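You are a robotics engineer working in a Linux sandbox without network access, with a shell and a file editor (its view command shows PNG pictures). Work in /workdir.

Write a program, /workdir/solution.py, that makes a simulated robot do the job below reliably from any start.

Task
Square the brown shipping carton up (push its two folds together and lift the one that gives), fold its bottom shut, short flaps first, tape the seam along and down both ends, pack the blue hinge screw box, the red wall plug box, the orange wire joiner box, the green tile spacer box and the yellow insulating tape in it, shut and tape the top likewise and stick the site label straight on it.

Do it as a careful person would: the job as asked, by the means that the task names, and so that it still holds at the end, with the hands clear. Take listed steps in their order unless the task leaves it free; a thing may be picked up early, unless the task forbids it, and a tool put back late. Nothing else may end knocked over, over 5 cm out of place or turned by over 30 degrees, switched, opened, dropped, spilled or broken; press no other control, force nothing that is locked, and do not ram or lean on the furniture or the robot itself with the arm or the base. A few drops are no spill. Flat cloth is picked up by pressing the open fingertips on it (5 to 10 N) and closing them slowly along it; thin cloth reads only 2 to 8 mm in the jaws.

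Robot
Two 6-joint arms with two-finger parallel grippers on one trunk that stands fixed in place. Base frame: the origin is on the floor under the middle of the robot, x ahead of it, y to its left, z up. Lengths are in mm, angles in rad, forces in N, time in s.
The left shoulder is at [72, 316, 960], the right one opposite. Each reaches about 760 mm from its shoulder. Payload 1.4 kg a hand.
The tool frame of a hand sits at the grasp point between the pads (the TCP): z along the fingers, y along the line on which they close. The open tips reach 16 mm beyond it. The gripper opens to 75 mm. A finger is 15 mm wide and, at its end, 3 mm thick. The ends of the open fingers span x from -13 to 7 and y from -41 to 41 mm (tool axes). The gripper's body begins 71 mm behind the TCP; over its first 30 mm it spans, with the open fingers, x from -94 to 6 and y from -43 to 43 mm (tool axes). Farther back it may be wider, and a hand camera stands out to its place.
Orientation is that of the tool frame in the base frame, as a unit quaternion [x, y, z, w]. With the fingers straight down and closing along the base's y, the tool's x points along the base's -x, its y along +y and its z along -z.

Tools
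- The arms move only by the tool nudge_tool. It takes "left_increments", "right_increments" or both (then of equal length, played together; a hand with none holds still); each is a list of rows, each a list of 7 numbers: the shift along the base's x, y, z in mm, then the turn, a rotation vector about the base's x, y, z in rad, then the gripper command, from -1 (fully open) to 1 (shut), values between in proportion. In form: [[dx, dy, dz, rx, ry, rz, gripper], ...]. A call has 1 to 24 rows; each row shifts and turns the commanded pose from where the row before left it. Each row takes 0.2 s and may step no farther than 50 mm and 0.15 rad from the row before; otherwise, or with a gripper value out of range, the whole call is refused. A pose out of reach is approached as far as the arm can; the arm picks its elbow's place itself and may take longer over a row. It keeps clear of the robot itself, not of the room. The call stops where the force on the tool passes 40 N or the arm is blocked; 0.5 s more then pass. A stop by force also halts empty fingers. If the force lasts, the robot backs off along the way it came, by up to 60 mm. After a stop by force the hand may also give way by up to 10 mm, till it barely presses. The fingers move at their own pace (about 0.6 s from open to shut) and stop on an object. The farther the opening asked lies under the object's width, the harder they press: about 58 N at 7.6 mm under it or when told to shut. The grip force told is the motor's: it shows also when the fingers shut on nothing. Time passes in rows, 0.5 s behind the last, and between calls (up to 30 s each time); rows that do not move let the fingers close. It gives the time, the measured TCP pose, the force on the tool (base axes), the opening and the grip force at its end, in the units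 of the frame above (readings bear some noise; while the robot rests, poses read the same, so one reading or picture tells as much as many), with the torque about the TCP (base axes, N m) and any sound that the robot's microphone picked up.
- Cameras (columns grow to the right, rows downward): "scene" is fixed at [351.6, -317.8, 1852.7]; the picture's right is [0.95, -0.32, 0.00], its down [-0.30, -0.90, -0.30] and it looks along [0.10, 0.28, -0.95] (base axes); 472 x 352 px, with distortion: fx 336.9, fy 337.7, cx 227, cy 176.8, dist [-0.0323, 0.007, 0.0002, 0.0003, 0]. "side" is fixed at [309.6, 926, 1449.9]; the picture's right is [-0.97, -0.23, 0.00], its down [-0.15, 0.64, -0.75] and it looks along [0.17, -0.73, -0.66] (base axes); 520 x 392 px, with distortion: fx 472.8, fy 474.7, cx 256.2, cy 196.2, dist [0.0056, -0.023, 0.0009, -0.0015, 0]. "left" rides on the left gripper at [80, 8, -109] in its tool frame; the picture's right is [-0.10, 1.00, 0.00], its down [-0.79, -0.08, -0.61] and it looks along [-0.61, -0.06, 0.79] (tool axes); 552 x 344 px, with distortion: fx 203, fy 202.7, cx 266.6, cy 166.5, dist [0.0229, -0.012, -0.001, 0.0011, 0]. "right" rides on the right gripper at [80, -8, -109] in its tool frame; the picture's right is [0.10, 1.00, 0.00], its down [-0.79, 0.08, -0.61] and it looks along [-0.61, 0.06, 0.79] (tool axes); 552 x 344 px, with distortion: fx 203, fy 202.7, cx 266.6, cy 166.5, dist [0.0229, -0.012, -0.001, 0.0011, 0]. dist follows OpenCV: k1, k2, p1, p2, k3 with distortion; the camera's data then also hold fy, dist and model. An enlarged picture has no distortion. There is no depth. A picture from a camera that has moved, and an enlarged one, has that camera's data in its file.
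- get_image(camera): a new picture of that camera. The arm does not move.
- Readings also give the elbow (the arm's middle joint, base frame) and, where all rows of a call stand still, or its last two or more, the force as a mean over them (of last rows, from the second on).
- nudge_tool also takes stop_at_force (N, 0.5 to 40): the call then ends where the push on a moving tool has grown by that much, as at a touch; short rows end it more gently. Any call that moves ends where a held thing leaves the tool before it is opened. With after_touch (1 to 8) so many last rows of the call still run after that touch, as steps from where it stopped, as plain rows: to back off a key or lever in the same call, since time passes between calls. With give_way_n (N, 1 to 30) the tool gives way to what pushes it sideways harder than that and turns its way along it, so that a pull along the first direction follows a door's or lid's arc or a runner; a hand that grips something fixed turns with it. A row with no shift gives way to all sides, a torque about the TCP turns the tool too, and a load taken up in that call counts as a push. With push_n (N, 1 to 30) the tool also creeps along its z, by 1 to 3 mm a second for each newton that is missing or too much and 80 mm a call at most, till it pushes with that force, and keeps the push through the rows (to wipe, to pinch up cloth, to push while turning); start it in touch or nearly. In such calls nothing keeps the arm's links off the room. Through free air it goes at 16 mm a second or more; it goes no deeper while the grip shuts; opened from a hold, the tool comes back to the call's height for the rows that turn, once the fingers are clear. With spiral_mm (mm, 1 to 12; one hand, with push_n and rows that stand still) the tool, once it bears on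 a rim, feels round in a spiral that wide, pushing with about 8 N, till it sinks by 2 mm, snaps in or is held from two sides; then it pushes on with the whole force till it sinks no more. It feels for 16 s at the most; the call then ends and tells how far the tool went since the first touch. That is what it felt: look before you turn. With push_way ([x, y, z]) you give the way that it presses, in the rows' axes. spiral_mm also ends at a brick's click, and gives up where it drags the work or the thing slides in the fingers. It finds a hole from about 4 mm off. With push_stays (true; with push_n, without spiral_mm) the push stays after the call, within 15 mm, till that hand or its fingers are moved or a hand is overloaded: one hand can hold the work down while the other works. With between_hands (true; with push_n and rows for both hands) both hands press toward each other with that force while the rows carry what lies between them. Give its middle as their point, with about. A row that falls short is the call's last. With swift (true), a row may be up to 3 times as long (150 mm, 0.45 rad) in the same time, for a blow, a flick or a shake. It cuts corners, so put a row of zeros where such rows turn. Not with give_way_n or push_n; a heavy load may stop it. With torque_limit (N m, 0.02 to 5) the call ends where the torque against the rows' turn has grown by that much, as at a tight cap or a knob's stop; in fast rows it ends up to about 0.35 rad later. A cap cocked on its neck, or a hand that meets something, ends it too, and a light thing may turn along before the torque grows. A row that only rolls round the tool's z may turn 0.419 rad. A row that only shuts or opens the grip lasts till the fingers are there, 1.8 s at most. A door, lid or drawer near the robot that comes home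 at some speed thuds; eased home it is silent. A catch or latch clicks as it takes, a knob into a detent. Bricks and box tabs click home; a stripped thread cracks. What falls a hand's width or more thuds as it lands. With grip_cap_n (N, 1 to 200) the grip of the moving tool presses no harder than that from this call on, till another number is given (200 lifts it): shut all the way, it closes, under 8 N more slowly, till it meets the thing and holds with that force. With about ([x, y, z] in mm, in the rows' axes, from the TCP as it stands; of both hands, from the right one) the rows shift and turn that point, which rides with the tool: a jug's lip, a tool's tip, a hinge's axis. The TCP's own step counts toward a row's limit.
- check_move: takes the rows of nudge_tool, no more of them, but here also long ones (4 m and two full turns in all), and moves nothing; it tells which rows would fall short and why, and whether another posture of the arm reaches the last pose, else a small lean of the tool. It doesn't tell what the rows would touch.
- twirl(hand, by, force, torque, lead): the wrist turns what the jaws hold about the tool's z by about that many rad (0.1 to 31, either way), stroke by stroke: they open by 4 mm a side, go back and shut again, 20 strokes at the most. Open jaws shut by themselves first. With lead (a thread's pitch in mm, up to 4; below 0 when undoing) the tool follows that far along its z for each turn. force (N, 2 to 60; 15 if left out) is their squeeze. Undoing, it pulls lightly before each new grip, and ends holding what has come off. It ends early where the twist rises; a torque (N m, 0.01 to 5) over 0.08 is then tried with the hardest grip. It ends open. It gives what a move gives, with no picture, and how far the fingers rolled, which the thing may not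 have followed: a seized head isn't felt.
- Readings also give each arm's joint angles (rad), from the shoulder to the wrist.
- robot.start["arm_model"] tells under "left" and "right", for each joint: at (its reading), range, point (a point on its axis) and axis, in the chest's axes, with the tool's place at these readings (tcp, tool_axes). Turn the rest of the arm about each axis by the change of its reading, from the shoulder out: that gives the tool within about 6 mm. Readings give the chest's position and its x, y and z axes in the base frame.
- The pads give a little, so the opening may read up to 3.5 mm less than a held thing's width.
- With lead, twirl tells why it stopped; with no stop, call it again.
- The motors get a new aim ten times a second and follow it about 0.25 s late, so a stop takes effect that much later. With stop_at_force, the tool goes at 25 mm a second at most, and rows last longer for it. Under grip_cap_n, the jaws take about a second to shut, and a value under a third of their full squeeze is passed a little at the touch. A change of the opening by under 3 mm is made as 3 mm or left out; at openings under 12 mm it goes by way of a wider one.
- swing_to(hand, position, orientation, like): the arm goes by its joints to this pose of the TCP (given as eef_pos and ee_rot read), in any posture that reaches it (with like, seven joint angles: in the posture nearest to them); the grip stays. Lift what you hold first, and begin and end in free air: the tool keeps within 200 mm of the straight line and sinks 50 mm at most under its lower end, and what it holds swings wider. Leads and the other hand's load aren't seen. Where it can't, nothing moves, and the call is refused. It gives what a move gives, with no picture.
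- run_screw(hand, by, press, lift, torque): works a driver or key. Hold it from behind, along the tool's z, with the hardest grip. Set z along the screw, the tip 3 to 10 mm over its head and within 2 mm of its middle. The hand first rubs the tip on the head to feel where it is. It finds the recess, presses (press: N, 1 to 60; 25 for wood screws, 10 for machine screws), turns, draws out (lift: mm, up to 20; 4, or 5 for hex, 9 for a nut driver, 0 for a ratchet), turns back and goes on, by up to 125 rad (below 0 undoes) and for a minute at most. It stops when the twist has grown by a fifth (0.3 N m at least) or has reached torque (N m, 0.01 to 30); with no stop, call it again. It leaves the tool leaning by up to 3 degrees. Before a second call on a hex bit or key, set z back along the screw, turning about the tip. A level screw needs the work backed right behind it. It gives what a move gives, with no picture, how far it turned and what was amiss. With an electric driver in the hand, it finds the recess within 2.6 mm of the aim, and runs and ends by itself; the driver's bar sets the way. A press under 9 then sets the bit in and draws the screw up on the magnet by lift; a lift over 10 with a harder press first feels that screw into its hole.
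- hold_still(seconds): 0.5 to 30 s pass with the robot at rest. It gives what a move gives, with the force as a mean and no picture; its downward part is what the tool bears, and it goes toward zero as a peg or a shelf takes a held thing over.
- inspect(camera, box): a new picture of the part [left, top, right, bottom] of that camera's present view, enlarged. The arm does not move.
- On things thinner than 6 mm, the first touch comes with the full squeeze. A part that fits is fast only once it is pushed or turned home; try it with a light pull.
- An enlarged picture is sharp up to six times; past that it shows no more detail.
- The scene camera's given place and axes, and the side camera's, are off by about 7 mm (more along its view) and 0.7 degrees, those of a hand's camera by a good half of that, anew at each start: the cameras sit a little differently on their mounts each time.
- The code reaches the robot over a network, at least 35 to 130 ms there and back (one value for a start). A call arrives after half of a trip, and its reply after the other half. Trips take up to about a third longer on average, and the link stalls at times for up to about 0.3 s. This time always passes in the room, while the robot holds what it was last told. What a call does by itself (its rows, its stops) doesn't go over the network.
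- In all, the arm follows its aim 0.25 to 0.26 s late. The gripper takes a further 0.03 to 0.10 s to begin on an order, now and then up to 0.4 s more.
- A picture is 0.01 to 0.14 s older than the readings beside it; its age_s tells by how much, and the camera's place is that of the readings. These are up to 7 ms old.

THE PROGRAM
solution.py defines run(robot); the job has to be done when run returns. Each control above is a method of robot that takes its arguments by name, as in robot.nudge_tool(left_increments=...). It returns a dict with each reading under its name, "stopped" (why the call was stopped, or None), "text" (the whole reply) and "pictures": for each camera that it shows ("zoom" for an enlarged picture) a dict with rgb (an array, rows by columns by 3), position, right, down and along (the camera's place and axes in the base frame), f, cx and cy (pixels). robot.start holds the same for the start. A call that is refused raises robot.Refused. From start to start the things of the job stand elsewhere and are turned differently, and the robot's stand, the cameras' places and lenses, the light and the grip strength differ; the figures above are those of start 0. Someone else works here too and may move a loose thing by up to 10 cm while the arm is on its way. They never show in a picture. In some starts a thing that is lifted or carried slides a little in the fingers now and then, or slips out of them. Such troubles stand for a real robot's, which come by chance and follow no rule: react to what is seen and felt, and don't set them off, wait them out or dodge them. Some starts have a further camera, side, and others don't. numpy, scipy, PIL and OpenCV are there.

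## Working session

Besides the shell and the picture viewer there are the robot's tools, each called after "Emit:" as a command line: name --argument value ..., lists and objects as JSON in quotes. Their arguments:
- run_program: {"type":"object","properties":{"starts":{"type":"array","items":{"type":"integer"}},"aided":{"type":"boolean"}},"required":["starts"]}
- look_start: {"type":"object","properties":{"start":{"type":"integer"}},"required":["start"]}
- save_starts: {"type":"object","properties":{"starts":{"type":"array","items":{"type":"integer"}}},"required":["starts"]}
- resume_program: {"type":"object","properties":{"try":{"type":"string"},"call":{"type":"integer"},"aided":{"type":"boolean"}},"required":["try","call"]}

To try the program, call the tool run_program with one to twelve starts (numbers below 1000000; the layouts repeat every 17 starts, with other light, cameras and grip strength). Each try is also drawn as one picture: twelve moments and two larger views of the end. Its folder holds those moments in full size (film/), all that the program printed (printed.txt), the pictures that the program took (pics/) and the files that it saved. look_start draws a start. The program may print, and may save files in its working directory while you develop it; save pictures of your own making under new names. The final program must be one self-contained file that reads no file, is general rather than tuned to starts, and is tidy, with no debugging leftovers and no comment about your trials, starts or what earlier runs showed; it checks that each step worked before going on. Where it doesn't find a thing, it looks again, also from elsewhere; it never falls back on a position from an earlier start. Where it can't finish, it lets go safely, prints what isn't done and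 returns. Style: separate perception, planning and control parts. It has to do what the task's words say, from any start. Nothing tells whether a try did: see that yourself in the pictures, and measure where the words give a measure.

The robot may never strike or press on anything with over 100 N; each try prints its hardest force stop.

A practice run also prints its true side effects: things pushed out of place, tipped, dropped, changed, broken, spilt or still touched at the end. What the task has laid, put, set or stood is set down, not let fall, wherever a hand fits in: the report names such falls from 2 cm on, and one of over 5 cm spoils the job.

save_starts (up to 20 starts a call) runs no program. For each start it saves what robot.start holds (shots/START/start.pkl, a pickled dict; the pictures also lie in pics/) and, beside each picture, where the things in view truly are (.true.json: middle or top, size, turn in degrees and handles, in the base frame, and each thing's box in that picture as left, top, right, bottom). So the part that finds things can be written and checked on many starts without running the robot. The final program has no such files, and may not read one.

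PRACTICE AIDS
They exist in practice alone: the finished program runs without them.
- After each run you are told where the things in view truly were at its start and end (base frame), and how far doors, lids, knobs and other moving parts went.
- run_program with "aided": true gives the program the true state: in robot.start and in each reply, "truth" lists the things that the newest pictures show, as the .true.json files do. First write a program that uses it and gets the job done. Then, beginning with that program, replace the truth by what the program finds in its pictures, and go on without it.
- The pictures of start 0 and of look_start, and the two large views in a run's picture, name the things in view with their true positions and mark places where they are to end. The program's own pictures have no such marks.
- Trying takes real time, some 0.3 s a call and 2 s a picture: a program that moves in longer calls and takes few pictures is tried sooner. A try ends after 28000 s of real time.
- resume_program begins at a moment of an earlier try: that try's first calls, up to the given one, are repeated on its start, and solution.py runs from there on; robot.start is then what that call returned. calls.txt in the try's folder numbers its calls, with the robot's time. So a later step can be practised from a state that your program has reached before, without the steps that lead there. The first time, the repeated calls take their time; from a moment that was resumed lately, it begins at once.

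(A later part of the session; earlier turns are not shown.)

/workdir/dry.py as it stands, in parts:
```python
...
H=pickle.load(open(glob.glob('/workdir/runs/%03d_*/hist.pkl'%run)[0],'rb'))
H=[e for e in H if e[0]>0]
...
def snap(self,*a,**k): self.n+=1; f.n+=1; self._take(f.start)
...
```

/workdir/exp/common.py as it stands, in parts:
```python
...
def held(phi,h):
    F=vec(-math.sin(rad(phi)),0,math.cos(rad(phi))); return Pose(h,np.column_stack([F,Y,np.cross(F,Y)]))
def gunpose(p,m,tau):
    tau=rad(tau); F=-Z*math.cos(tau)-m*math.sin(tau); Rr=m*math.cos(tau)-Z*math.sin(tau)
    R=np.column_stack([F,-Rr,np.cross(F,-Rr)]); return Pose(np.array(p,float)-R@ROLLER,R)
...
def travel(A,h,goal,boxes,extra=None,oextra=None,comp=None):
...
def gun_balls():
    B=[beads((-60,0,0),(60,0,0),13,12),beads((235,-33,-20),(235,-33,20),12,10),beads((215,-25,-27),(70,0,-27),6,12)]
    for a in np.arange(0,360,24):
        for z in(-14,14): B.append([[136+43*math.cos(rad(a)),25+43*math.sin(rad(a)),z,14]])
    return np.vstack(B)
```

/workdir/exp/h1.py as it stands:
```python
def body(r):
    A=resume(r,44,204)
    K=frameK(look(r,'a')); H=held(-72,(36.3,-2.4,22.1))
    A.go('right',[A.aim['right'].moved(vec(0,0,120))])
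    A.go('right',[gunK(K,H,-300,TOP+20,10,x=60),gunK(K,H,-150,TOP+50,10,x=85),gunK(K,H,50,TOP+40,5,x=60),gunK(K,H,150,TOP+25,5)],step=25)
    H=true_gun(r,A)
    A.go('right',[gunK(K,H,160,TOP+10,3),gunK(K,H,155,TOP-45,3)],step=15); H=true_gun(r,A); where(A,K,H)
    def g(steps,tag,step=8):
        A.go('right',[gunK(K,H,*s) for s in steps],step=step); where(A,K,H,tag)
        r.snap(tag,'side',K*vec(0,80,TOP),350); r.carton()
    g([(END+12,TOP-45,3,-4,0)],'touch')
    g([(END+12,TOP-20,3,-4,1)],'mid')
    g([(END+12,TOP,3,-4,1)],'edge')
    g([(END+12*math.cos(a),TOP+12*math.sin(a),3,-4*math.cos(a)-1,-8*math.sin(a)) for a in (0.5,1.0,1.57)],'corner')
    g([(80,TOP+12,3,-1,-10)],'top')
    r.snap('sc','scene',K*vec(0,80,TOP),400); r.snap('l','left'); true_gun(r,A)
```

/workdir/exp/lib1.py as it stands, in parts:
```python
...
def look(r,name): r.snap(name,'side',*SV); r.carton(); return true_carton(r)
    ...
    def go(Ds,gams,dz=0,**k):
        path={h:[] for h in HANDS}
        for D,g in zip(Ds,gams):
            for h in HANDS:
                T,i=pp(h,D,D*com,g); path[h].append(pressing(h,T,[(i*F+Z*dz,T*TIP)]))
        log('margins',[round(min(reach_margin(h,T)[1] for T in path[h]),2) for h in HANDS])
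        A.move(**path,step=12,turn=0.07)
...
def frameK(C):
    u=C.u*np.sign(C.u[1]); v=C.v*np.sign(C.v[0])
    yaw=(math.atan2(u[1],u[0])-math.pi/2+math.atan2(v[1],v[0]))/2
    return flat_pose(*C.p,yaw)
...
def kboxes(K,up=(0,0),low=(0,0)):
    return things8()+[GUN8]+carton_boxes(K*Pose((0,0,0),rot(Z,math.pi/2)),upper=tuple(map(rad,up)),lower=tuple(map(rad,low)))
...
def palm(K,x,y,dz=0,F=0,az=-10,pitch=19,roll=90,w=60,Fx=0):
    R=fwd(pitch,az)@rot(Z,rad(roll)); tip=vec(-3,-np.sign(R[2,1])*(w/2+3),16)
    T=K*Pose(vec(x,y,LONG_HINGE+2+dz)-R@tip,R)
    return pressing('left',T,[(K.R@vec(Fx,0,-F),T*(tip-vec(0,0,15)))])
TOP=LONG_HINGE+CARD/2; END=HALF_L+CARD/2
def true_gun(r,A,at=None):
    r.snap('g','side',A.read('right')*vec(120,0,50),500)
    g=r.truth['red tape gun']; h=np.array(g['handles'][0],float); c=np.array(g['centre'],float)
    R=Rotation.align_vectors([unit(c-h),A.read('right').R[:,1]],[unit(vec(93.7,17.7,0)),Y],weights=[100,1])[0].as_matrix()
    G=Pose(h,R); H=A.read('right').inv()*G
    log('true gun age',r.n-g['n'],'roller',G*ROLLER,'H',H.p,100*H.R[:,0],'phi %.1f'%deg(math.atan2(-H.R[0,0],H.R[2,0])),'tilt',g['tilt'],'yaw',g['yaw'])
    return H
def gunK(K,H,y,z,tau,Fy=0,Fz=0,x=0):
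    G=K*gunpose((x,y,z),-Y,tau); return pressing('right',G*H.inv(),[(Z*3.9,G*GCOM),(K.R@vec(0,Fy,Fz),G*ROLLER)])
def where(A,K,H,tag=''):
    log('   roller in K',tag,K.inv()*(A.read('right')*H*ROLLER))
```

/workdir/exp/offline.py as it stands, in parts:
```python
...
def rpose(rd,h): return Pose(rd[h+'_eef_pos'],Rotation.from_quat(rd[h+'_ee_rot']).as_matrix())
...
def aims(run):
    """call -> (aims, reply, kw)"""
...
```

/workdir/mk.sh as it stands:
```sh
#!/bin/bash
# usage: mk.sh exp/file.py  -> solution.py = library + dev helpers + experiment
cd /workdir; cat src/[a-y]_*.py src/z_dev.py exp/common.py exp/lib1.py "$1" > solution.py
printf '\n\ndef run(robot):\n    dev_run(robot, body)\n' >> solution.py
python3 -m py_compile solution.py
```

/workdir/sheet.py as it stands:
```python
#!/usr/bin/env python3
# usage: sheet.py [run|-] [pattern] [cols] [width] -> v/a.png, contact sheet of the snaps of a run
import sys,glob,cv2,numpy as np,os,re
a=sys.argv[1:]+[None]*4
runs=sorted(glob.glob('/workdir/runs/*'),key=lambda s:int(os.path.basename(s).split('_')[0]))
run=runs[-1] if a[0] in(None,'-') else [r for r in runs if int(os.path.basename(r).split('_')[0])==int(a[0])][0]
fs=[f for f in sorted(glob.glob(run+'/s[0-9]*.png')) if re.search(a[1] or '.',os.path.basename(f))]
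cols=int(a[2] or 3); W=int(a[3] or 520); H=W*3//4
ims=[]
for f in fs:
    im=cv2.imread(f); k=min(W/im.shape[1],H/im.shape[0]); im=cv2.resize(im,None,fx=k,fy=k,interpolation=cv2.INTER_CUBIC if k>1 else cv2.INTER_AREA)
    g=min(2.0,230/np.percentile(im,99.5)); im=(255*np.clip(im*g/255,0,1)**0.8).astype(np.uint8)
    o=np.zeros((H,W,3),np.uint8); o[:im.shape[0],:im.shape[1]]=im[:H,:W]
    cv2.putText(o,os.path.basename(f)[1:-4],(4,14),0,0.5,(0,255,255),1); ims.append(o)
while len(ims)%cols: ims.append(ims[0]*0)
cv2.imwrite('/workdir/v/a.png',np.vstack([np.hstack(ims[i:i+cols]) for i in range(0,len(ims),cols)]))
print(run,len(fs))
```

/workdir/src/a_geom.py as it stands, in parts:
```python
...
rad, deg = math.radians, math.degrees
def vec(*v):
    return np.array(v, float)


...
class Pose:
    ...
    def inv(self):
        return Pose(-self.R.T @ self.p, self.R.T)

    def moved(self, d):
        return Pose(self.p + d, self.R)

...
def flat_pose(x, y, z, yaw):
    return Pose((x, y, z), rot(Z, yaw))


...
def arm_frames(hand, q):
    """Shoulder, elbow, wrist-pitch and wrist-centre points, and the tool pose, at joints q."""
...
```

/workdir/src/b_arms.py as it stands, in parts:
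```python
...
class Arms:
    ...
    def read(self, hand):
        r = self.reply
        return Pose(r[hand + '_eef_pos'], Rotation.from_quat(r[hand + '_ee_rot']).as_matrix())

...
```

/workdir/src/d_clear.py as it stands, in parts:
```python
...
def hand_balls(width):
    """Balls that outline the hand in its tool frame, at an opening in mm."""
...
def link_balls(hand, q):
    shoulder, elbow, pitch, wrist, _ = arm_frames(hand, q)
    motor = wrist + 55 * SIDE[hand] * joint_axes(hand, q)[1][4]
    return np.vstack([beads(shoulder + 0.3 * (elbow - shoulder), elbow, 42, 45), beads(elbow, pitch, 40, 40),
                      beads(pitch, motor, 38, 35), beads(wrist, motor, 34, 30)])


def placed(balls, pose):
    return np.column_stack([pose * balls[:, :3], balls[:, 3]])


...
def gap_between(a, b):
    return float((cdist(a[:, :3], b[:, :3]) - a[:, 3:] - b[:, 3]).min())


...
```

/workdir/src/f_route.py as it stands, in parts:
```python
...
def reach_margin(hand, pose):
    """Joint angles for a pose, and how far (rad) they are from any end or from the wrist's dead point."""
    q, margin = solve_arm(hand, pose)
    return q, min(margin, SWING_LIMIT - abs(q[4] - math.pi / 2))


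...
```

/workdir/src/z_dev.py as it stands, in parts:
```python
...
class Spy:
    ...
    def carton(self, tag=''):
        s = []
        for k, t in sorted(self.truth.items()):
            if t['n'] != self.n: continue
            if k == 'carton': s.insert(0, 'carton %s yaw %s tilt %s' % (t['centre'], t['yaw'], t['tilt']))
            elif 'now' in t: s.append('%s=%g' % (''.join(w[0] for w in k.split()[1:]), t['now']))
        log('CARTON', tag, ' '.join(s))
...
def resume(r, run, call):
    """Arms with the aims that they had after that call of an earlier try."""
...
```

```bash
cd /workdir && sed -i 's/^def true_gun(r,A,at=None):/def true_gun(r,A,H0):/; s/^    return H$/    return H if norm(H.p-H0.p)<30 else H0/' exp/lib1.py && sed -i 's/true_gun(r,A)/true_gun(r,A,H)/g' exp/h1.py && cat > /tmp/t.py <<'EOF'
exec(open('/workdir/exp/offline.py').read())
exec(open("/workdir/exp/common.py").read()); exec(open("/workdir/exp/lib1.py").read())
rep=aims(44)[204][1]; L=rpose(rep,'left'); ql=np.delete(rep['left_joint angles'],2)
BL=np.vstack([placed(hand_balls(60),L),link_balls('left',ql)])
K=flat_pose(437,-25.2,876,0); H=held(-72,(36.3,-2.4,22.1))
print([np.round(p) for p in arm_frames('left',ql)[:4]])
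for x,y,z,t in ((85,-150,TOP+50,10),(60,50,TOP+40,5),(60,150,TOP+25,5),(0,150,TOP+25,5),(0,160,TOP+10,3),(0,155,TOP-45,3),(0,135,TOP-45,3),(0,135,TOP,3),(0,123,TOP+12,3),(0,80,TOP+12,3)):
    G=K*gunpose((x,y,z),-Y,t); T=G*H.inv(); q,m=reach_margin('right',T); BR=np.vstack([placed(hand_balls(22),T),link_balls('right',q)])
    D=cdist(BL[:,:3],BR[:,:3])-BL[:,3:]-BR[:,3]; i,j=np.unravel_index(D.argmin(),D.shape)
    print((x,y,z),round(m,2),round(D.min()),BL[i],BR[j],'gun',round(gap_between(BL,placed(gun_balls(),G))))
EOF
python3 /tmp/t.py; ./mk.sh exp/h1.py && ./dry.py 44 204 -v
```

```text
[array([ 71., 283., 960.]), array([ 151.,  155., 1176.]), array([ 269.,  -34., 1058.]), array([ 304.,  -89., 1021.])]
(85, -150, 102.75) 0.71 106 [ 317.9 -111.5 1069.2   38. ] [ 367.1 -172.6 1213.8   20. ] gun 52
(60, 50, 92.75) -0.29 88 [ 301.7  -85.6 1065.4   38. ] [ 183.9 -156.2 1162.1   42. ] gun 75
(60, 150, 77.75) -0.71 62 [ 235.5   19.9 1091.6   40. ] [ 206.2  -78.7 1189.8   40. ] gun 116
(0, 150, 77.75) -0.56 51 [ 184.8  100.8 1142.4   40. ] [ 282.1  132.  1186.2   20. ] gun 82
(0, 160, 62.75) -0.62 53 [ 184.8  100.8 1142.4   40. ] [ 282.1  150.1 1170.8   20. ] gun 92
(0, 155, 7.75) -0.28 32 [ 218.6   46.9 1108.5   40. ] [ 198.3  -23.1 1193.7   40. ] gun 86
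(0, 135, 7.75) -0.16 36 [ 201.7   73.9 1125.5   40. ] [ 282.1  125.1 1115.8   20. ] gun 70
(0, 135, 52.75) -0.41 42 [ 201.7   73.9 1125.5   40. ] [ 282.1  125.1 1160.8   20. ] gun 69
(0, 123, 64.75) -0.41 41 [ 201.7   73.9 1125.5   40. ] [ 282.1  113.1 1172.8   20. ] gun 60
(0, 80, 64.75) -0.18 33 [ 218.6   46.9 1108.5   40. ] [ 282.1   70.1 1172.8   20. ] gun 27
#206 r 0.83 arms gap 225 trunk 63
#207 r 0.17 arms gap 16 trunk 62
#208 r 0.14 arms gap 8 trunk 52
#210 r 0.04 !!! at [ 414.  134. 1138.] q [ 63.  46.  23.  61. 144.  47.] arms gap 35 trunk 48
#212 r -0.17 !!! at [ 420.   83. 1129.] q [ 61.  50.  14.  77. 150.  41.] arms gap 9 trunk 49
#214 r -0.16 !!! at [ 419.   81. 1135.] q [ 61.  50.  14.  78. 150.  41.] arms gap -0 trunk 51
#216 r -0.15 !!! at [ 413.   69. 1157.] q [ 61.  47.  14.  79. 150.  42.] arms gap -4 trunk 53
#218 r -0.16 !!! at [ 408.   61. 1134.] q [ 61.  48.  14.  84. 149.  41.] arms gap -8 trunk 50
#220 r -0.12 !!! at [ 407.   85. 1125.] q [ 60.  48.  14.  79. 140.  41.] arms gap -13 trunk 54
dry done at 224 t 310
```

```bash
cd /workdir && cat > /tmp/t.py <<'EOF'
exec(open('/workdir/exp/offline.py').read())
exec(open("/workdir/exp/common.py").read()); exec(open("/workdir/exp/lib1.py").read())
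import itertools
GB=gun_balls()
def H_(phi,s):
    F=vec(-math.sin(rad(phi)),0,math.cos(rad(phi))); return held(phi,F*s+vec(0,0,8))
res=[]
for z0 in (876,793):
 res=[]
 for Kx,Ky,yaw in itertools.product((430,460,490),(-10,-40,-80),(-10,0,10)):
  K=flat_pose(Kx,Ky,z0,rad(yaw)); best=[]
  Ls=[]
  for y,az in itertools.product((-50,-85),(-25,-10,5)):
    L=palm(K,35,y,az=az); ql,ml=reach_margin('left',L); ml=min(ml,reach_margin('left',palm(K,35,y,az=az,F=14))[1])
    if ml>0.15: Ls.append((y,az,ml,np.vstack([placed(hand_balls(60),L),link_balls('left',ql)])))
  for phi in (-55,-65,-75,-85,-95):
    H=H_(phi,25); Bs=[];m=9
    for y,z in ((150,TOP-45),(135,TOP-45),(140,TOP+5),(123,TOP+14),(95,TOP+12)):
        G=K*gunpose((0,y,z),-Y,3); T=G*H.inv(); q,mm=reach_margin('right',T); m=min(m,mm,reach_margin('right',gunK(K,H,y,z,3))[1])
        Bs.append(np.vstack([placed(hand_balls(22),T),link_balls('right',q),placed(GB,G)]))
    if m<0.15: continue
    B=np.vstack(Bs)
    for y,az,ml,BL in Ls: best.append((round(gap_between(BL,B)),phi,round(m,2),y,az,round(ml,2)))
  best.sort(reverse=True); print(z0,(Kx,Ky,yaw),best[:2])
EOF
python3 /tmp/t.py
```

```text
876 (430, -10, -10) [(-24, -95, np.float64(0.16), -50, -25, 0.59), (-28, -95, np.float64(0.16), -85, -25, 0.61)]
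876 (430, -10, 0) [(14, -85, np.float64(0.31), -85, -25, 0.69), (12, -85, np.float64(0.31), -50, -10, np.float64(0.7))]
876 (430, -10, 10) [(21, -85, np.float64(0.46), -85, 5, np.float64(0.32)), (8, -85, np.float64(0.46), -85, -10, np.float64(0.52))]
876 (430, -40, -10) [(-19, -95, np.float64(0.19), -50, -25, 0.6), (-24, -95, np.float64(0.19), -50, -10, 0.74)]
876 (430, -40, 0) [(36, -85, np.float64(0.34), -85, 5, np.float64(0.4)), (21, -85, np.float64(0.34), -85, -10, np.float64(0.64))]
876 (430, -40, 10) [(6, -75, 0.49, -85, -10, np.float64(0.5)), (6, -85, np.float64(0.49), -50, 5, np.float64(0.31))]
876 (430, -80, -10) [(42, -85, np.float64(0.23), -85, 5, np.float64(0.5)), (36, -85, np.float64(0.23), -50, -10, 0.77)]
876 (430, -80, 0) [(34, -75, 0.41, -85, -10, np.float64(0.6)), (32, -85, np.float64(0.38), -85, -10, np.float64(0.6))]
876 (430, -80, 10) [(7, -85, np.float64(0.53), -85, -10, np.float64(0.47)), (6, -95, np.float64(0.51), -85, -10, np.float64(0.47))]
876 (460, -10, -10) [(-22, -95, 0.18, -50, -25, 0.57), (-29, -95, 0.18, -85, -25, 0.59)]
876 (460, -10, 0) [(-23, -95, np.float64(0.35), -85, 5, np.float64(0.46)), (-25, -95, np.float64(0.35), -50, -25, 0.64)]
876 (460, -10, 10) [(36, -85, np.float64(0.52), -85, 5, 0.34), (20, -85, np.float64(0.52), -85, -10, np.float64(0.56))]
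876 (460, -40, -10) [(-17, -95, np.float64(0.24), -50, -25, 0.58), (-18, -95, np.float64(0.24), -85, -25, 0.6)]
876 (460, -40, 0) [(43, -85, np.float64(0.39), -85, 5, np.float64(0.44)), (26, -85, np.float64(0.39), -50, 5, np.float64(0.46))]
876 (460, -40, 10) [(21, -85, np.float64(0.55), -50, 5, np.float64(0.34)), (19, -85, np.float64(0.55), -85, -10, np.float64(0.54))]
876 (460, -80, -10) [(44, -85, np.float64(0.29), -85, 5, np.float64(0.54)), (37, -85, np.float64(0.29), -85, -10, 0.76)]
876 (460, -80, 0) [(46, -75, 0.27, -85, -10, np.float64(0.65)), (45, -85, np.float64(0.43), -85, -10, np.float64(0.65))]
876 (460, -80, 10) [(22, -95, np.float64(0.58), -85, -10, 0.3), (18, -85, np.float64(0.6), -85, -10, 0.3)]
876 (490, -10, -10) []
876 (490, -10, 0) [(-15, -95, np.float64(0.4), -85, 5, np.float64(0.5)), (-19, -95, np.float64(0.4), -50, -25, 0.62)]
876 (490, -10, 10) [(30, -85, 0.51, -50, 5, np.float64(0.4)), (30, -85, 0.51, -85, -10, np.float64(0.6))]
876 (490, -40, -10) [(-14, -95, np.float64(0.28), -50, -25, 0.57), (-18, -95, np.float64(0.28), -85, -25, 0.59)]
876 (490, -40, 0) [(53, -85, 0.33, -85, 5, 0.36), (33, -85, 0.33, -50, 5, np.float64(0.5))]
876 (490, -40, 10) [(34, -85, np.float64(0.61), -50, 5, 0.23), (33, -85, np.float64(0.61), -85, -10, np.float64(0.58))]
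876 (490, -80, -10) [(47, -85, 0.21, -85, 5, 0.4), (37, -85, 0.21, -85, -10, 0.74)]
876 (490, -80, 0) [(59, -85, np.float64(0.49), -50, 5, 0.28), (57, -85, np.float64(0.49), -85, -10, 0.56)]
876 (490, -80, 10) [(20, -85, np.float64(0.66), -50, -10, np.float64(0.56)), (17, -85, np.float64(0.66), -85, -25, 0.7)]
793 (430, -10, -10) [(-8, -85, np.float64(0.17), -50, -25, 0.59), (-11, -85, np.float64(0.17), -50, -10, 0.73)]
793 (430, -10, 0) [(16, -75, np.float64(0.39), -85, 5, np.float64(0.42)), (10, -75, np.float64(0.39), -85, -10, np.float64(0.66))]
793 (430, -10, 10) [(3, -65, 0.43, -85, 5, np.float64(0.32)), (1, -75, np.float64(0.53), -85, 5, np.float64(0.32))]
793 (430, -40, -10) [(2, -85, np.float64(0.19), -85, 5, np.float64(0.52)), (-1, -85, np.float64(0.19), -85, -10, 0.77)]
793 (430, -40, 0) [(31, -75, np.float64(0.41), -85, 5, np.float64(0.4)), (28, -65, 0.21, -85, 5, np.float64(0.4))]
793 (430, -40, 10) [(10, -55, 0.16, -85, 5, 0.23), (10, -85, np.float64(0.49), -85, 5, 0.23)]
793 (430, -80, -10) [(59, -75, np.float64(0.32), -85, 5, np.float64(0.5)), (48, -75, np.float64(0.32), -85, -10, np.float64(0.75))]
793 (430, -80, 0) [(36, -75, np.float64(0.45), -85, 5, 0.32), (35, -85, np.float64(0.38), -85, 5, 0.32)]
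793 (430, -80, 10) [(-2, -75, np.float64(0.59), -85, -10, np.float64(0.47)), (-3, -85, np.float64(0.53), -85, -10, np.float64(0.47))]
793 (460, -10, -10) [(-4, -85, np.float64(0.22), -50, -25, 0.57), (-6, -85, np.float64(0.22), -50, -10, 0.7)]
793 (460, -10, 0) [(25, -75, 0.31, -85, 5, np.float64(0.46)), (18, -75, 0.31, -85, -10, np.float64(0.71))]
793 (460, -10, 10) [(22, -65, 0.3, -85, 5, np.float64(0.35)), (16, -75, np.float64(0.58), -85, 5, np.float64(0.35))]
793 (460, -40, -10) [(8, -85, np.float64(0.24), -85, 5, np.float64(0.57)), (3, -85, np.float64(0.24), -85, -10, 0.74)]
793 (460, -40, 0) [(43, -75, np.float64(0.46), -85, 5, np.float64(0.44)), (33, -75, np.float64(0.46), -85, -10, np.float64(0.68))]
793 (460, -40, 10) [(11, -65, 0.59, -85, -10, np.float64(0.54)), (9, -65, 0.59, -50, 5, np.float64(0.34))]
793 (460, -80, -10) [(68, -75, np.float64(0.37), -85, 5, np.float64(0.54)), (56, -75, np.float64(0.37), -85, -10, 0.76)]
793 (460, -80, 0) [(38, -65, 0.51, -85, -10, np.float64(0.65)), (36, -65, 0.51, -50, 5, np.float64(0.43))]
793 (460, -80, 10) [(11, -55, 0.45, -85, -10, 0.46), (9, -85, np.float64(0.6), -85, -10, 0.46)]
793 (490, -10, -10) [(-37, -95, np.float64(0.26), -50, -25, 0.55), (-40, -95, np.float64(0.26), -85, -25, 0.57)]
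793 (490, -10, 0) [(2, -85, np.float64(0.42), -85, 5, np.float64(0.5)), (-9, -85, np.float64(0.42), -85, -10, np.float64(0.75))]
793 (490, -10, 10) [(36, -75, np.float64(0.63), -85, 5, 0.32), (27, -85, np.float64(0.58), -85, 5, 0.32)]
793 (490, -40, -10) [(12, -85, np.float64(0.29), -85, 5, np.float64(0.61)), (7, -85, np.float64(0.29), -50, -10, 0.69)]
793 (490, -40, 0) [(57, -75, 0.48, -85, 5, np.float64(0.47)), (43, -75, 0.48, -50, 5, np.float64(0.5))]
793 (490, -40, 10) [(20, -75, np.float64(0.66), -50, 5, np.float64(0.37)), (19, -65, 0.45, -85, -10, np.float64(0.58))]
793 (490, -80, -10) [(74, -75, 0.36, -85, 5, 0.53), (60, -75, 0.36, -50, 5, np.float64(0.61))]
793 (490, -80, 0) [(49, -65, 0.35, -85, -10, 0.66), (47, -65, 0.35, -50, 5, 0.45)]
793 (490, -80, 10) [(34, -55, 0.26, -85, -10, 0.21), (26, -85, np.float64(0.66), -85, -10, 0.21)]
```

```bash
cd /workdir && cat > exp/h1.py <<'EOF'
def body(r):
    A=resume(r,44,196)
    K=frameK(look(r,'a')); H=held(-72,(36.3,-2.4,22.1)); boxes=kboxes(K,(90,50))
    P=lambda dz,F:palm(K,38,85,dz=dz,F=F,az=-45,roll=90)
    travel(A,'left',P(85,0),boxes); A.go('left',[P(50,3),P(25,7),P(0,14)],step=15)
    A.go('right',[A.aim['right'].moved(vec(0,0,120))])
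    A.go('right',[gunK(K,H,-300,TOP+20,20,x=40),gunK(K,H,-150,TOP+50,25),gunK(K,H,-10,TOP+30,25)],step=25)
    H=true_gun(r,A,H); K=frameK(look(r,'b'))
    def g(steps,tag,step=8):
        A.go('right',[gunK(K,H,*s) for s in steps],step=step); where(A,K,H,tag)
        r.snap(tag,'side',K*vec(0,-70,TOP),330); r.carton()
    g([(-10,TOP+12,25,0,-8)],'touch')
    g([(-50,TOP+12,25,-1,-10)],'m1')
    g([(-END,TOP+12,40,-1,-10)],'m2')
    H=true_gun(r,A,H)
    g([(-END-12*math.sin(a),TOP+12*math.cos(a),40+20*a,4*math.sin(a),-8*math.cos(a)) for a in (0,0.5,1.0,1.57)],'corner')
    g([(-END-12,TOP-45,70,4,-1)],'leg')
    g([(-END-14,TOP-45,55,4,-1)],'t55')
    g([(-END-22,TOP-50,40,4,-1)],'t40')
    g([(-END-50,TOP-70,40,0,0)],'away')
    r.snap('sc','scene',K*vec(0,-80,TOP),400)
EOF
./mk.sh exp/h1.py && ./dry.py 44 196 -v
```

```text
#198 l 0.41 arms gap 379 trunk 77
#199 l 0.41 arms gap 414 trunk 75
#200 r 0.84 arms gap 415 trunk 75
#201 r 0.91 arms gap 243 trunk 75
#204 r 0.91 arms gap 222 trunk 75
#206 r 0.84 arms gap 263 trunk 75
#208 r 0.86 arms gap 356 trunk 72
#211 r 0.20 arms gap 421 trunk 75
#213 r 0.21 arms gap 412 trunk 75
#215 r 0.24 arms gap 380 trunk 75
#217 r 0.45 arms gap 347 trunk 71
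#219 r 0.70 arms gap 373 trunk 73
dry done at 221 t 318
```

Emit:
resume_program --try "044_start8" --call 196 --aided true

```text
start 8: the program ran to its end; ended at 323 s after 27 calls; force stops 0; side effects: px carton back bottom is still touched; px gun is still touched; picture: runs/045_start8/film.png
truly, at the start (base frame, mm): brown shipping carton middle [470.0, 0.0, 742.0], turned -90.0 degrees; blue hinge screw box middle [334.0, 324.0, 759.0], turned 128.0 degrees; brown shipping carton inside top [425.0, 0.0, 828.0], turned -90.0 degrees; red wall plug box middle [338.0, 191.0, 760.0], turned 36.0 degrees; orange wire joiner box middle [647.0, 234.0, 758.0], turned 154.0 degrees; green tile spacer box middle [455.0, 246.0, 757.0], turned -9.0 degrees; yellow insulating tape middle [480.0, 332.0, 749.0], turned 23.0 degrees; site label middle [390.0, -515.0, 815.0], turned -90.0 degrees; brown shipping carton back bottom flap middle [376.0, -170.0, 752.0], turned to 0.0 degrees (shut 90.0, open 0.0); brown shipping carton front bottom flap middle [376.0, 0.0, 742.0], turned to 0.0 degrees (shut 90.0, open 0.0); brown shipping carton back wall middle [470.0, -170.0, 752.0], turned to 178.0 degrees (shut 90.0, open 0.0); brown shipping carton left bottom flap middle [380.0, 35.0, 749.0], turned to 0.0 degrees (shut 90.0, open 0.0); brown shipping carton left wall middle [470.0, 35.0, 749.0], turned to 2.0 degrees (shut 90.0, open 0.0); brown shipping carton back top flap middle [564.0, -170.0, 752.0], turned to 0.0 degrees (shut 90.0, open 0.0); brown shipping carton right top flap middle [560.0, -205.0, 745.0], turned to -0.0 degrees (shut 90.0, open 0.0); brown shipping carton left top flap middle [560.0, 35.0, 749.0], turned to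 0.0 degrees (shut 90.0, open 0.0)
truly, at the end (base frame, mm): brown shipping carton middle [350.0, -21.0, 876.0], turned -89.0 degrees; blue hinge screw box middle [334.0, 324.0, 759.0], turned 128.0 degrees; brown shipping carton inside top [437.0, -21.0, 921.0], turned -89.0 degrees; red wall plug box middle [337.0, 193.0, 760.0], turned 35.0 degrees; orange wire joiner box middle [647.0, 234.0, 758.0], turned 154.0 degrees; green tile spacer box middle [455.0, 246.0, 757.0], turned -9.0 degrees; yellow insulating tape middle [480.0, 332.0, 749.0], turned 23.0 degrees; site label middle [390.0, -515.0, 815.0], turned -90.0 degrees; brown shipping carton left bottom flap middle [435.0, 55.0, 923.0], turned to 90.0 degrees (shut 90.0, open 0.0); brown shipping carton left wall middle [436.0, 98.0, 876.0], turned to 87.8 degrees (shut 90.0, open 0.0); brown shipping carton back bottom flap middle [481.0, -27.0, 927.0], turned to 90.3 degrees (shut 90.0, open 0.0); brown shipping carton front bottom flap middle [394.0, -21.0, 927.0], turned to 90.3 degrees (shut 90.0, open 0.0); brown shipping carton back wall middle [524.0, -26.0, 876.0], turned to 92.2 degrees (shut 90.0, open 0.0); red tape gun middle [437.0, -217.0, 1070.0], turned 87.0 degrees; brown shipping carton right bottom flap middle [439.0, -102.0, 923.0], turned to 90.0 degrees (shut 90.0, open 0.0); brown shipping carton left top flap middle [436.0, 98.0, 786.0], turned to -0.0 degrees (shut 90.0, open 0.0)
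truly, parts that move: brown shipping carton back bottom flap turns from 90 (shut) to 0 (open) degrees: 0 at the start, 0 to 90.3 on the way, 90.3 at the end; brown shipping carton front bottom flap turns from 90 (shut) to 0 (open) degrees: 0 at the start, 0 to 90.3 on the way, 90.3 at the end; brown shipping carton back wall turns from 90 (shut) to 0 (open) degrees: 178 at the start, 92.2 to 178 on the way, 92.2 at the end; brown shipping carton left bottom flap turns from 90 (shut) to 0 (open) degrees: 0 at the start, 0 to 90 on the way, 90 at the end; brown shipping carton left wall turns from 90 (shut) to 0 (open) degrees: 2 at the start, 2 to 87.8 on the way, 87.8 at the end; brown shipping carton back top flap turns from 90 (shut) to 0 (open) degrees: 0 at the start, 0 to 0 on the way, 0 at the end; brown shipping carton right top flap turns from 90 (shut) to 0 (open) degrees: -0 at the start, -0 to -0 on the way, 0 at the end; brown shipping carton left top flap turns from 90 (shut) to 0 (open) degrees: 0 at the start, 0 to 0 on the way, -0 at the end
```

```bash
cd /workdir && ./lg | cut -c1-220 && ./sheet.py - 'touch|m1|m2|corner|leg|t55|t40|away|sc_' 3 520
```

```text
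CARTON carton [347.0, -23.0, 876.0] yaw -89.0 tilt 90 bbf=53.2 bw=92.3 fbf=52.7 lbf=88.9 lw=87.7 rbf=88.9 rw=87.7
TRUE carton shear -2 [434. -25. 876.] x [0.2 100. 0. ] z [0. 0. -100.] n 8 res 1.8
 travel left clear 36 -> 31 margin 0.40
 #199 t288 nudge L [472.1 62.4 1053.8] F[0.9 -0.5 0.9] w60.0 R [497.6 -402.7 1039.2] F[1.4 -0.1 -3.5] w21.8
 #200 t292 nudge L [466.4 66.7 958.1] F[-0.6 0.9 14.1] w58.9 R [497.5 -402.7 1039. ] F[0.2 0.2 -4.5] w21.8
 #201 t294 nudge L [466.2 66.4 958.1] F[-0.5 0.7 12.4] w58.7 R [502.9 -404.1 1153.9] F[-0.5 0. -5. ] w21.8
 #202 t297 nudge L [466.4 66.6 958.1] F[-1.1 1. 12.9] w58.7 R [422.1 -121.4 1219.8] F[-2.4 -1.2 -7.3] w21.8
true gun age 0 roller [433. -60.6 948.9] H [34.2 -5.8 24. ] [94.6 -8.5 31.4] phi -71.7 tilt 90 yaw 90.0
CARTON carton [350.0, -22.0, 876.0] yaw -89.0 tilt 90 bbf=90.3 bw=92.2 fbf=87.4 lbf=90 ltf=-0 lw=87.8 rbf=90
TRUE carton shear -2 [436.6 -23.9 876.1] x [0.4 100. 0.2] z [-0.3 0.2 -100. ] n 8 res 1.8
 #205 t301 nudge L [466.4 66.4 958.1] F[0.4 0.7 12.5] w58.9 R [421.5 -122.1 1204.6] F[-1.4 -0.1 5.4] w21.8 heard: rip
 roller in K touch [-3.6 -23.4 61.2]
CARTON carton [350.0, -22.0, 876.0] yaw -89.0 tilt 90 bbf=90.3 bw=92.2 fbf=90.3 lbf=90 ltf=-0 lw=87.8 rbf=90
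 #207 t303 nudge L [466.4 66.4 958.1] F[0.5 0.9 12.1] w58.9 R [421.5 -156.5 1200.7] F[-0.1 1.8 7.4] w21.8 heard: rip
 roller in K m1 [-6.9 -51.1 59.1]
CARTON carton [350.0, -22.0, 876.0] yaw -89.0 tilt 90 bbf=90.3 bw=92.2 fbf=90.2 lbf=90 ltf=-0 lw=87.8 rbf=90
 #209 t308 nudge L [466.5 66.4 958.2] F[1.3 0.2 12.7] w58.9 R [417. -314. 1112.6] F[0.3 0.8 -5.3] w21.8 heard: rip, rip
 roller in K m2 [-46.4 -172.2 -13.3]
CARTON carton [350.0, -22.0, 876.0] yaw -89.0 tilt 90 bbf=90.3 bw=92.2 fbf=90.3 lbf=90 ltf=-0 lw=87.8 rbf=90
true gun age 0 roller [387. -190.7 864.3] H [34.6 -10.2 23.4] [95. -4.6 30.8] phi -72.1 tilt 101 yaw 103.0
 #212 t313 nudge L [466.6 66.6 958.1] F[-1.2 0.8 13.9] w58.9 R [417.4 -389.7 1054.1] F[0.4 1. -2.6] w21.8
 roller in K corner [-29.1 -108.6 71.3]
CARTON carton [350.0, -21.0, 876.0] yaw -89.0 tilt 90 bbf=90.3 bw=92.2 fbf=90.3 lbf=90 ltf=-0 lw=87.8 rbf=90
 #214 t315 nudge L [466.6 66.6 958.1] F[-0.5 0.2 12.2] w58.9 R [415.2 -386.3 1020.2] F[-0.1 0.1 0.6] w21.8
 roller in K leg [-35.5 -99.5 53. ]
CARTON carton [350.0, -21.0, 876.0] yaw -89.0 tilt 90 bbf=90.3 bw=92.2 fbf=90.3 lbf=90 ltf=-0 lw=87.8 rbf=90
 #216 t318 nudge L [466.6 66.6 958.1] F[-0.5 -0.3 12.2] w58.9 R [412.4 -340.2 1081. ] F[-2. -0.7 -0.2] w21.8
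 roller in K t55 [-41.7 -82.4 54.7]
CARTON carton [350.0, -21.0, 876.0] yaw -89.0 tilt 90 bbf=90.3 bw=92.2 fbf=90.3 lbf=90 ltf=-0 lw=87.8 rbf=90
 #218 t320 nudge L [466.6 66.6 958.1] F[-0.1 -0.9 13.4] w58.9 R [413.7 -284.3 1134.9] F[-0.5 -0.6 0.9] w21.8
 roller in K t40 [-32.4 -69.4 56.1]
CARTON carton [350.0, -21.0, 876.0] yaw -89.0 tilt 90 bbf=90.3 bw=92.2 fbf=90.3 lbf=90 ltf=-0 lw=87.8 rbf=90
 #220 t322 nudge L [466.6 66.6 958.1] F[0.5 0.3 11.7] w58.9 R [422.2 -324.7 1144.1] F[-2.6 -0.5 3.7] w21.8 heard: rip
 roller in K away [10.2 -125.6 52.2]
CARTON carton [350.0, -21.0, 876.0] yaw -89.0 tilt 90 bbf=90.3 bw=92.2 fbf=90.3 lbf=90 ltf=-0 lw=87.8 rbf=90
/workdir/runs/045_start8 9
```

View /workdir/v/a.png

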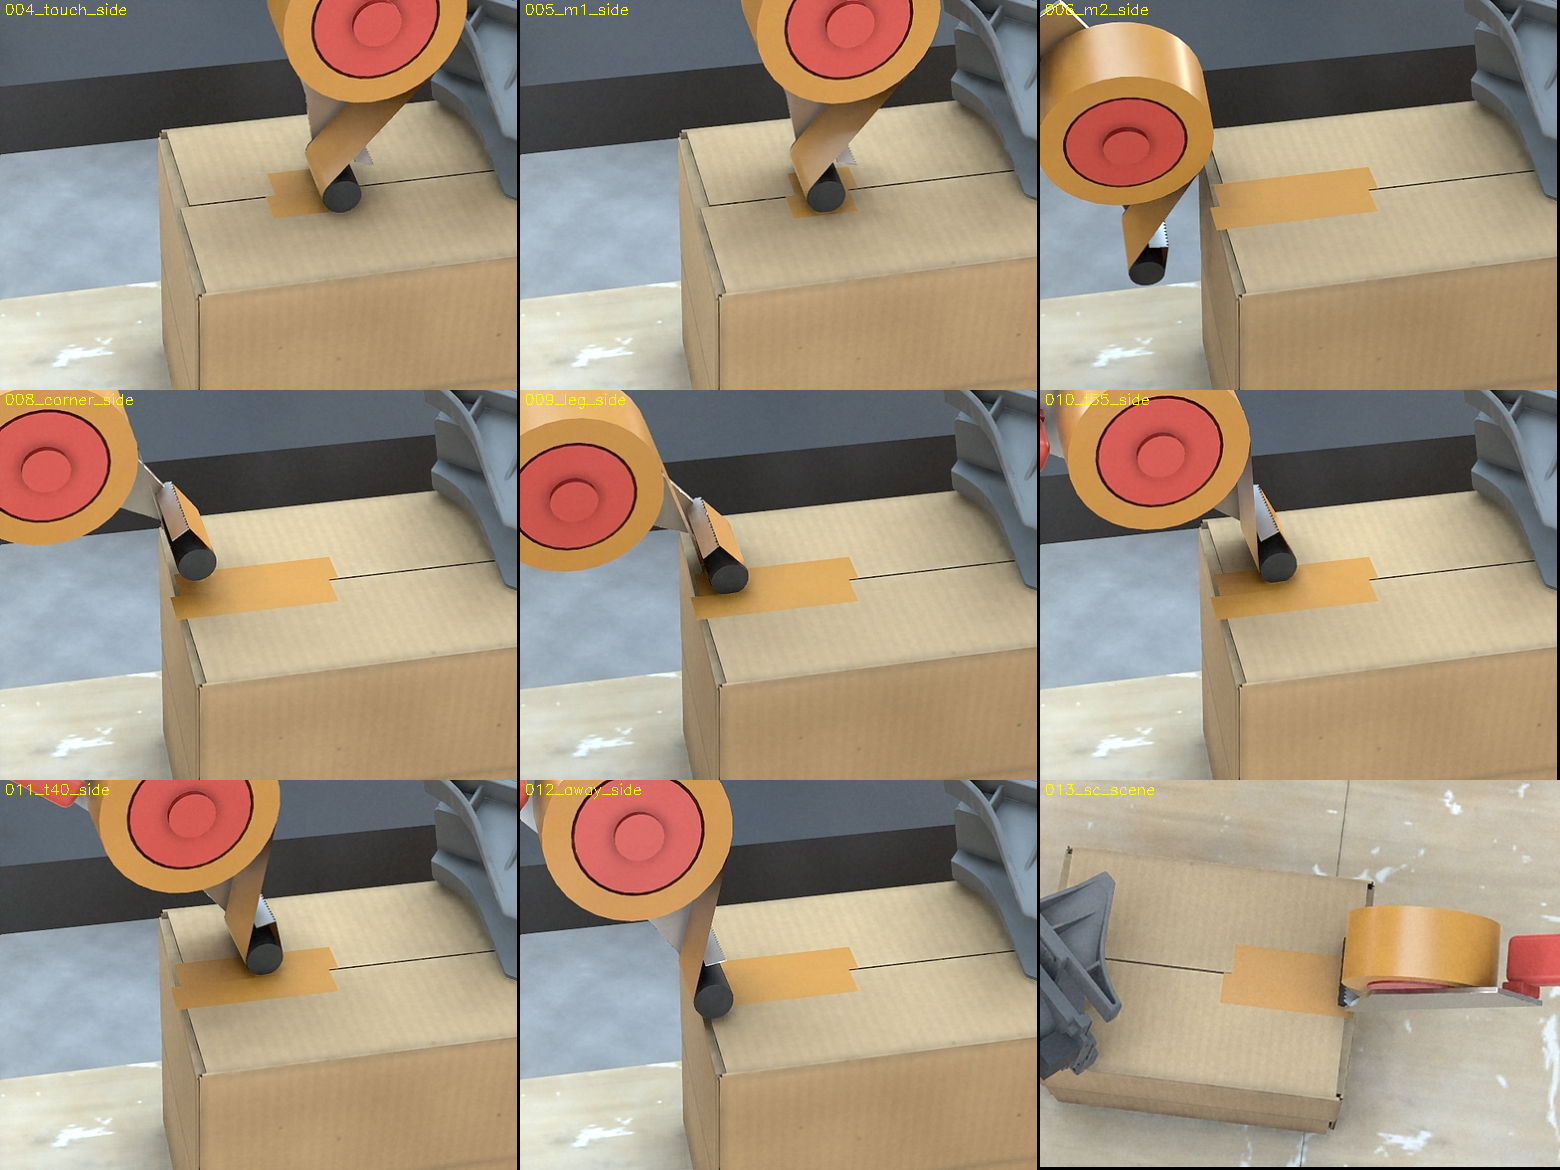

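```bash
cd /workdir && cat > exp/h1.py <<'EOF'
def body(r):
    A=resume(r,45,202)
    K=frameK(look(r,'a')); H=true_gun(r,A,held(-72,(36.3,-2.4,22.1)))
    def g(steps,tag,step=12,x=0,pic=False):
        A.go('right',[gunK(K,H,*s,x=x) for s in steps],step=step); where(A,K,H,tag)
        if pic: r.snap(tag,'side',K*vec(0,-70,TOP),330); r.carton()
    g([(-100,TOP+30,35)],'over')
    for F in (0.5,1.5,2.5,3.5,5): g([(-100,TOP+12,35,0,-F)],'F%g'%F,pic=True)
    g([(-100,TOP+35,35)],'up')
    for x,y in ((14,-65),(26,-35),(-14,-5)):
        g([(y,TOP+35,25)],'over',x=x); g([(y,TOP+12,25,0,-5)],'x%d'%x,x=x,pic=True); g([(y,TOP+35,25)],'up',x=x)
    g([(-END-40,TOP+30,60),(-END-35,TOP-25,70)],'side',step=25); H=true_gun(r,A,H)
    for F in (0.5,1.5,2.5,3.5): g([(-END-12,TOP-25,70,F,0)],'leg%g'%F)
    g([(-END-12,TOP-85,70,3.5,0)],'down',step=8,pic=True)
    g([(-END-12,TOP-5,70,3.5,0)],'upp',step=8,pic=True)
    g([(-END-60,TOP+10,60),(-END-120,TOP+30,20)],'away',step=20,pic=True)
    A.go('left',[palm(K,38,85,dz=0,F=4,az=-45),palm(K,38,85,dz=80,az=-45)],step=15); look(r,'free')
    r.snap('sc','scene',K*vec(0,-30,TOP),400)
EOF
./mk.sh exp/h1.py && ./dry.py 45 202
```

```text
dry done at 243 t 340
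```

Emit:
resume_program --try "045_start8" --call 202 --aided true

```text
start 8: the program ran to its end; ended at 348 s after 43 calls; force stops 0; side effects: px gun is still touched; picture: runs/046_start8/film.png
truly, at the start (base frame, mm): brown shipping carton middle [470.0, 0.0, 742.0], turned -90.0 degrees; blue hinge screw box middle [334.0, 324.0, 759.0], turned 128.0 degrees; brown shipping carton inside top [425.0, 0.0, 828.0], turned -90.0 degrees; red wall plug box middle [338.0, 191.0, 760.0], turned 36.0 degrees; orange wire joiner box middle [647.0, 234.0, 758.0], turned 154.0 degrees; green tile spacer box middle [455.0, 246.0, 757.0], turned -9.0 degrees; yellow insulating tape middle [480.0, 332.0, 749.0], turned 23.0 degrees; site label middle [390.0, -515.0, 815.0], turned -90.0 degrees; brown shipping carton back bottom flap middle [376.0, -170.0, 752.0], turned to 0.0 degrees (shut 90.0, open 0.0); brown shipping carton front bottom flap middle [376.0, 0.0, 742.0], turned to 0.0 degrees (shut 90.0, open 0.0); brown shipping carton back wall middle [470.0, -170.0, 752.0], turned to 178.0 degrees (shut 90.0, open 0.0); brown shipping carton left bottom flap middle [380.0, 35.0, 749.0], turned to 0.0 degrees (shut 90.0, open 0.0); brown shipping carton left wall middle [470.0, 35.0, 749.0], turned to 2.0 degrees (shut 90.0, open 0.0); brown shipping carton back top flap middle [564.0, -170.0, 752.0], turned to 0.0 degrees (shut 90.0, open 0.0); brown shipping carton right top flap middle [560.0, -205.0, 745.0], turned to -0.0 degrees (shut 90.0, open 0.0); brown shipping carton left top flap middle [560.0, 35.0, 749.0], turned to 0.0 degrees (shut 90.0, open 0.0)
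truly, at the end (base frame, mm): brown shipping carton middle [349.0, -21.0, 876.0], turned -89.0 degrees; blue hinge screw box middle [334.0, 324.0, 759.0], turned 128.0 degrees; brown shipping carton inside top [435.0, -20.0, 921.0], turned -89.0 degrees; red wall plug box middle [337.0, 193.0, 760.0], turned 35.0 degrees; orange wire joiner box middle [647.0, 234.0, 758.0], turned 154.0 degrees; green tile spacer box middle [455.0, 246.0, 757.0], turned -9.0 degrees; yellow insulating tape middle [480.0, 332.0, 749.0], turned 23.0 degrees; site label middle [390.0, -515.0, 815.0], turned -90.0 degrees; brown shipping carton left bottom flap middle [433.0, 55.0, 923.0], turned to 90.0 degrees (shut 90.0, open 0.0); brown shipping carton back bottom flap middle [479.0, -26.0, 927.0], turned to 90.2 degrees (shut 90.0, open 0.0); red tape gun middle [429.0, -271.0, 1104.0], turned 93.0 degrees; brown shipping carton front bottom flap middle [392.0, -21.0, 927.0], turned to 90.2 degrees (shut 90.0, open 0.0); brown shipping carton left wall middle [434.0, 98.0, 876.0], turned to 87.8 degrees (shut 90.0, open 0.0); brown shipping carton back wall middle [522.0, -26.0, 876.0], turned to 92.2 degrees (shut 90.0, open 0.0); brown shipping carton right bottom flap middle [438.0, -102.0, 923.0], turned to 90.0 degrees (shut 90.0, open 0.0); brown shipping carton left top flap middle [434.0, 98.0, 787.0], turned to -0.0 degrees (shut 90.0, open 0.0)
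truly, parts that move: brown shipping carton back bottom flap turns from 90 (shut) to 0 (open) degrees: 0 at the start, 0 to 90.3 on the way, 90.2 at the end; brown shipping carton front bottom flap turns from 90 (shut) to 0 (open) degrees: 0 at the start, 0 to 90.3 on the way, 90.2 at the end; brown shipping carton back wall turns from 90 (shut) to 0 (open) degrees: 178 at the start, 92.2 to 178 on the way, 92.2 at the end; brown shipping carton left bottom flap turns from 90 (shut) to 0 (open) degrees: 0 at the start, 0 to 90 on the way, 90 at the end; brown shipping carton left wall turns from 90 (shut) to 0 (open) degrees: 2 at the start, 2 to 87.8 on the way, 87.8 at the end; brown shipping carton back top flap turns from 90 (shut) to 0 (open) degrees: 0 at the start, 0 to 0 on the way, 0 at the end; brown shipping carton right top flap turns from 90 (shut) to 0 (open) degrees: -0 at the start, -0 to -0 on the way, -0 at the end; brown shipping carton left top flap turns from 90 (shut) to 0 (open) degrees: 0 at the start, 0 to 0 on the way, -0 at the end
```

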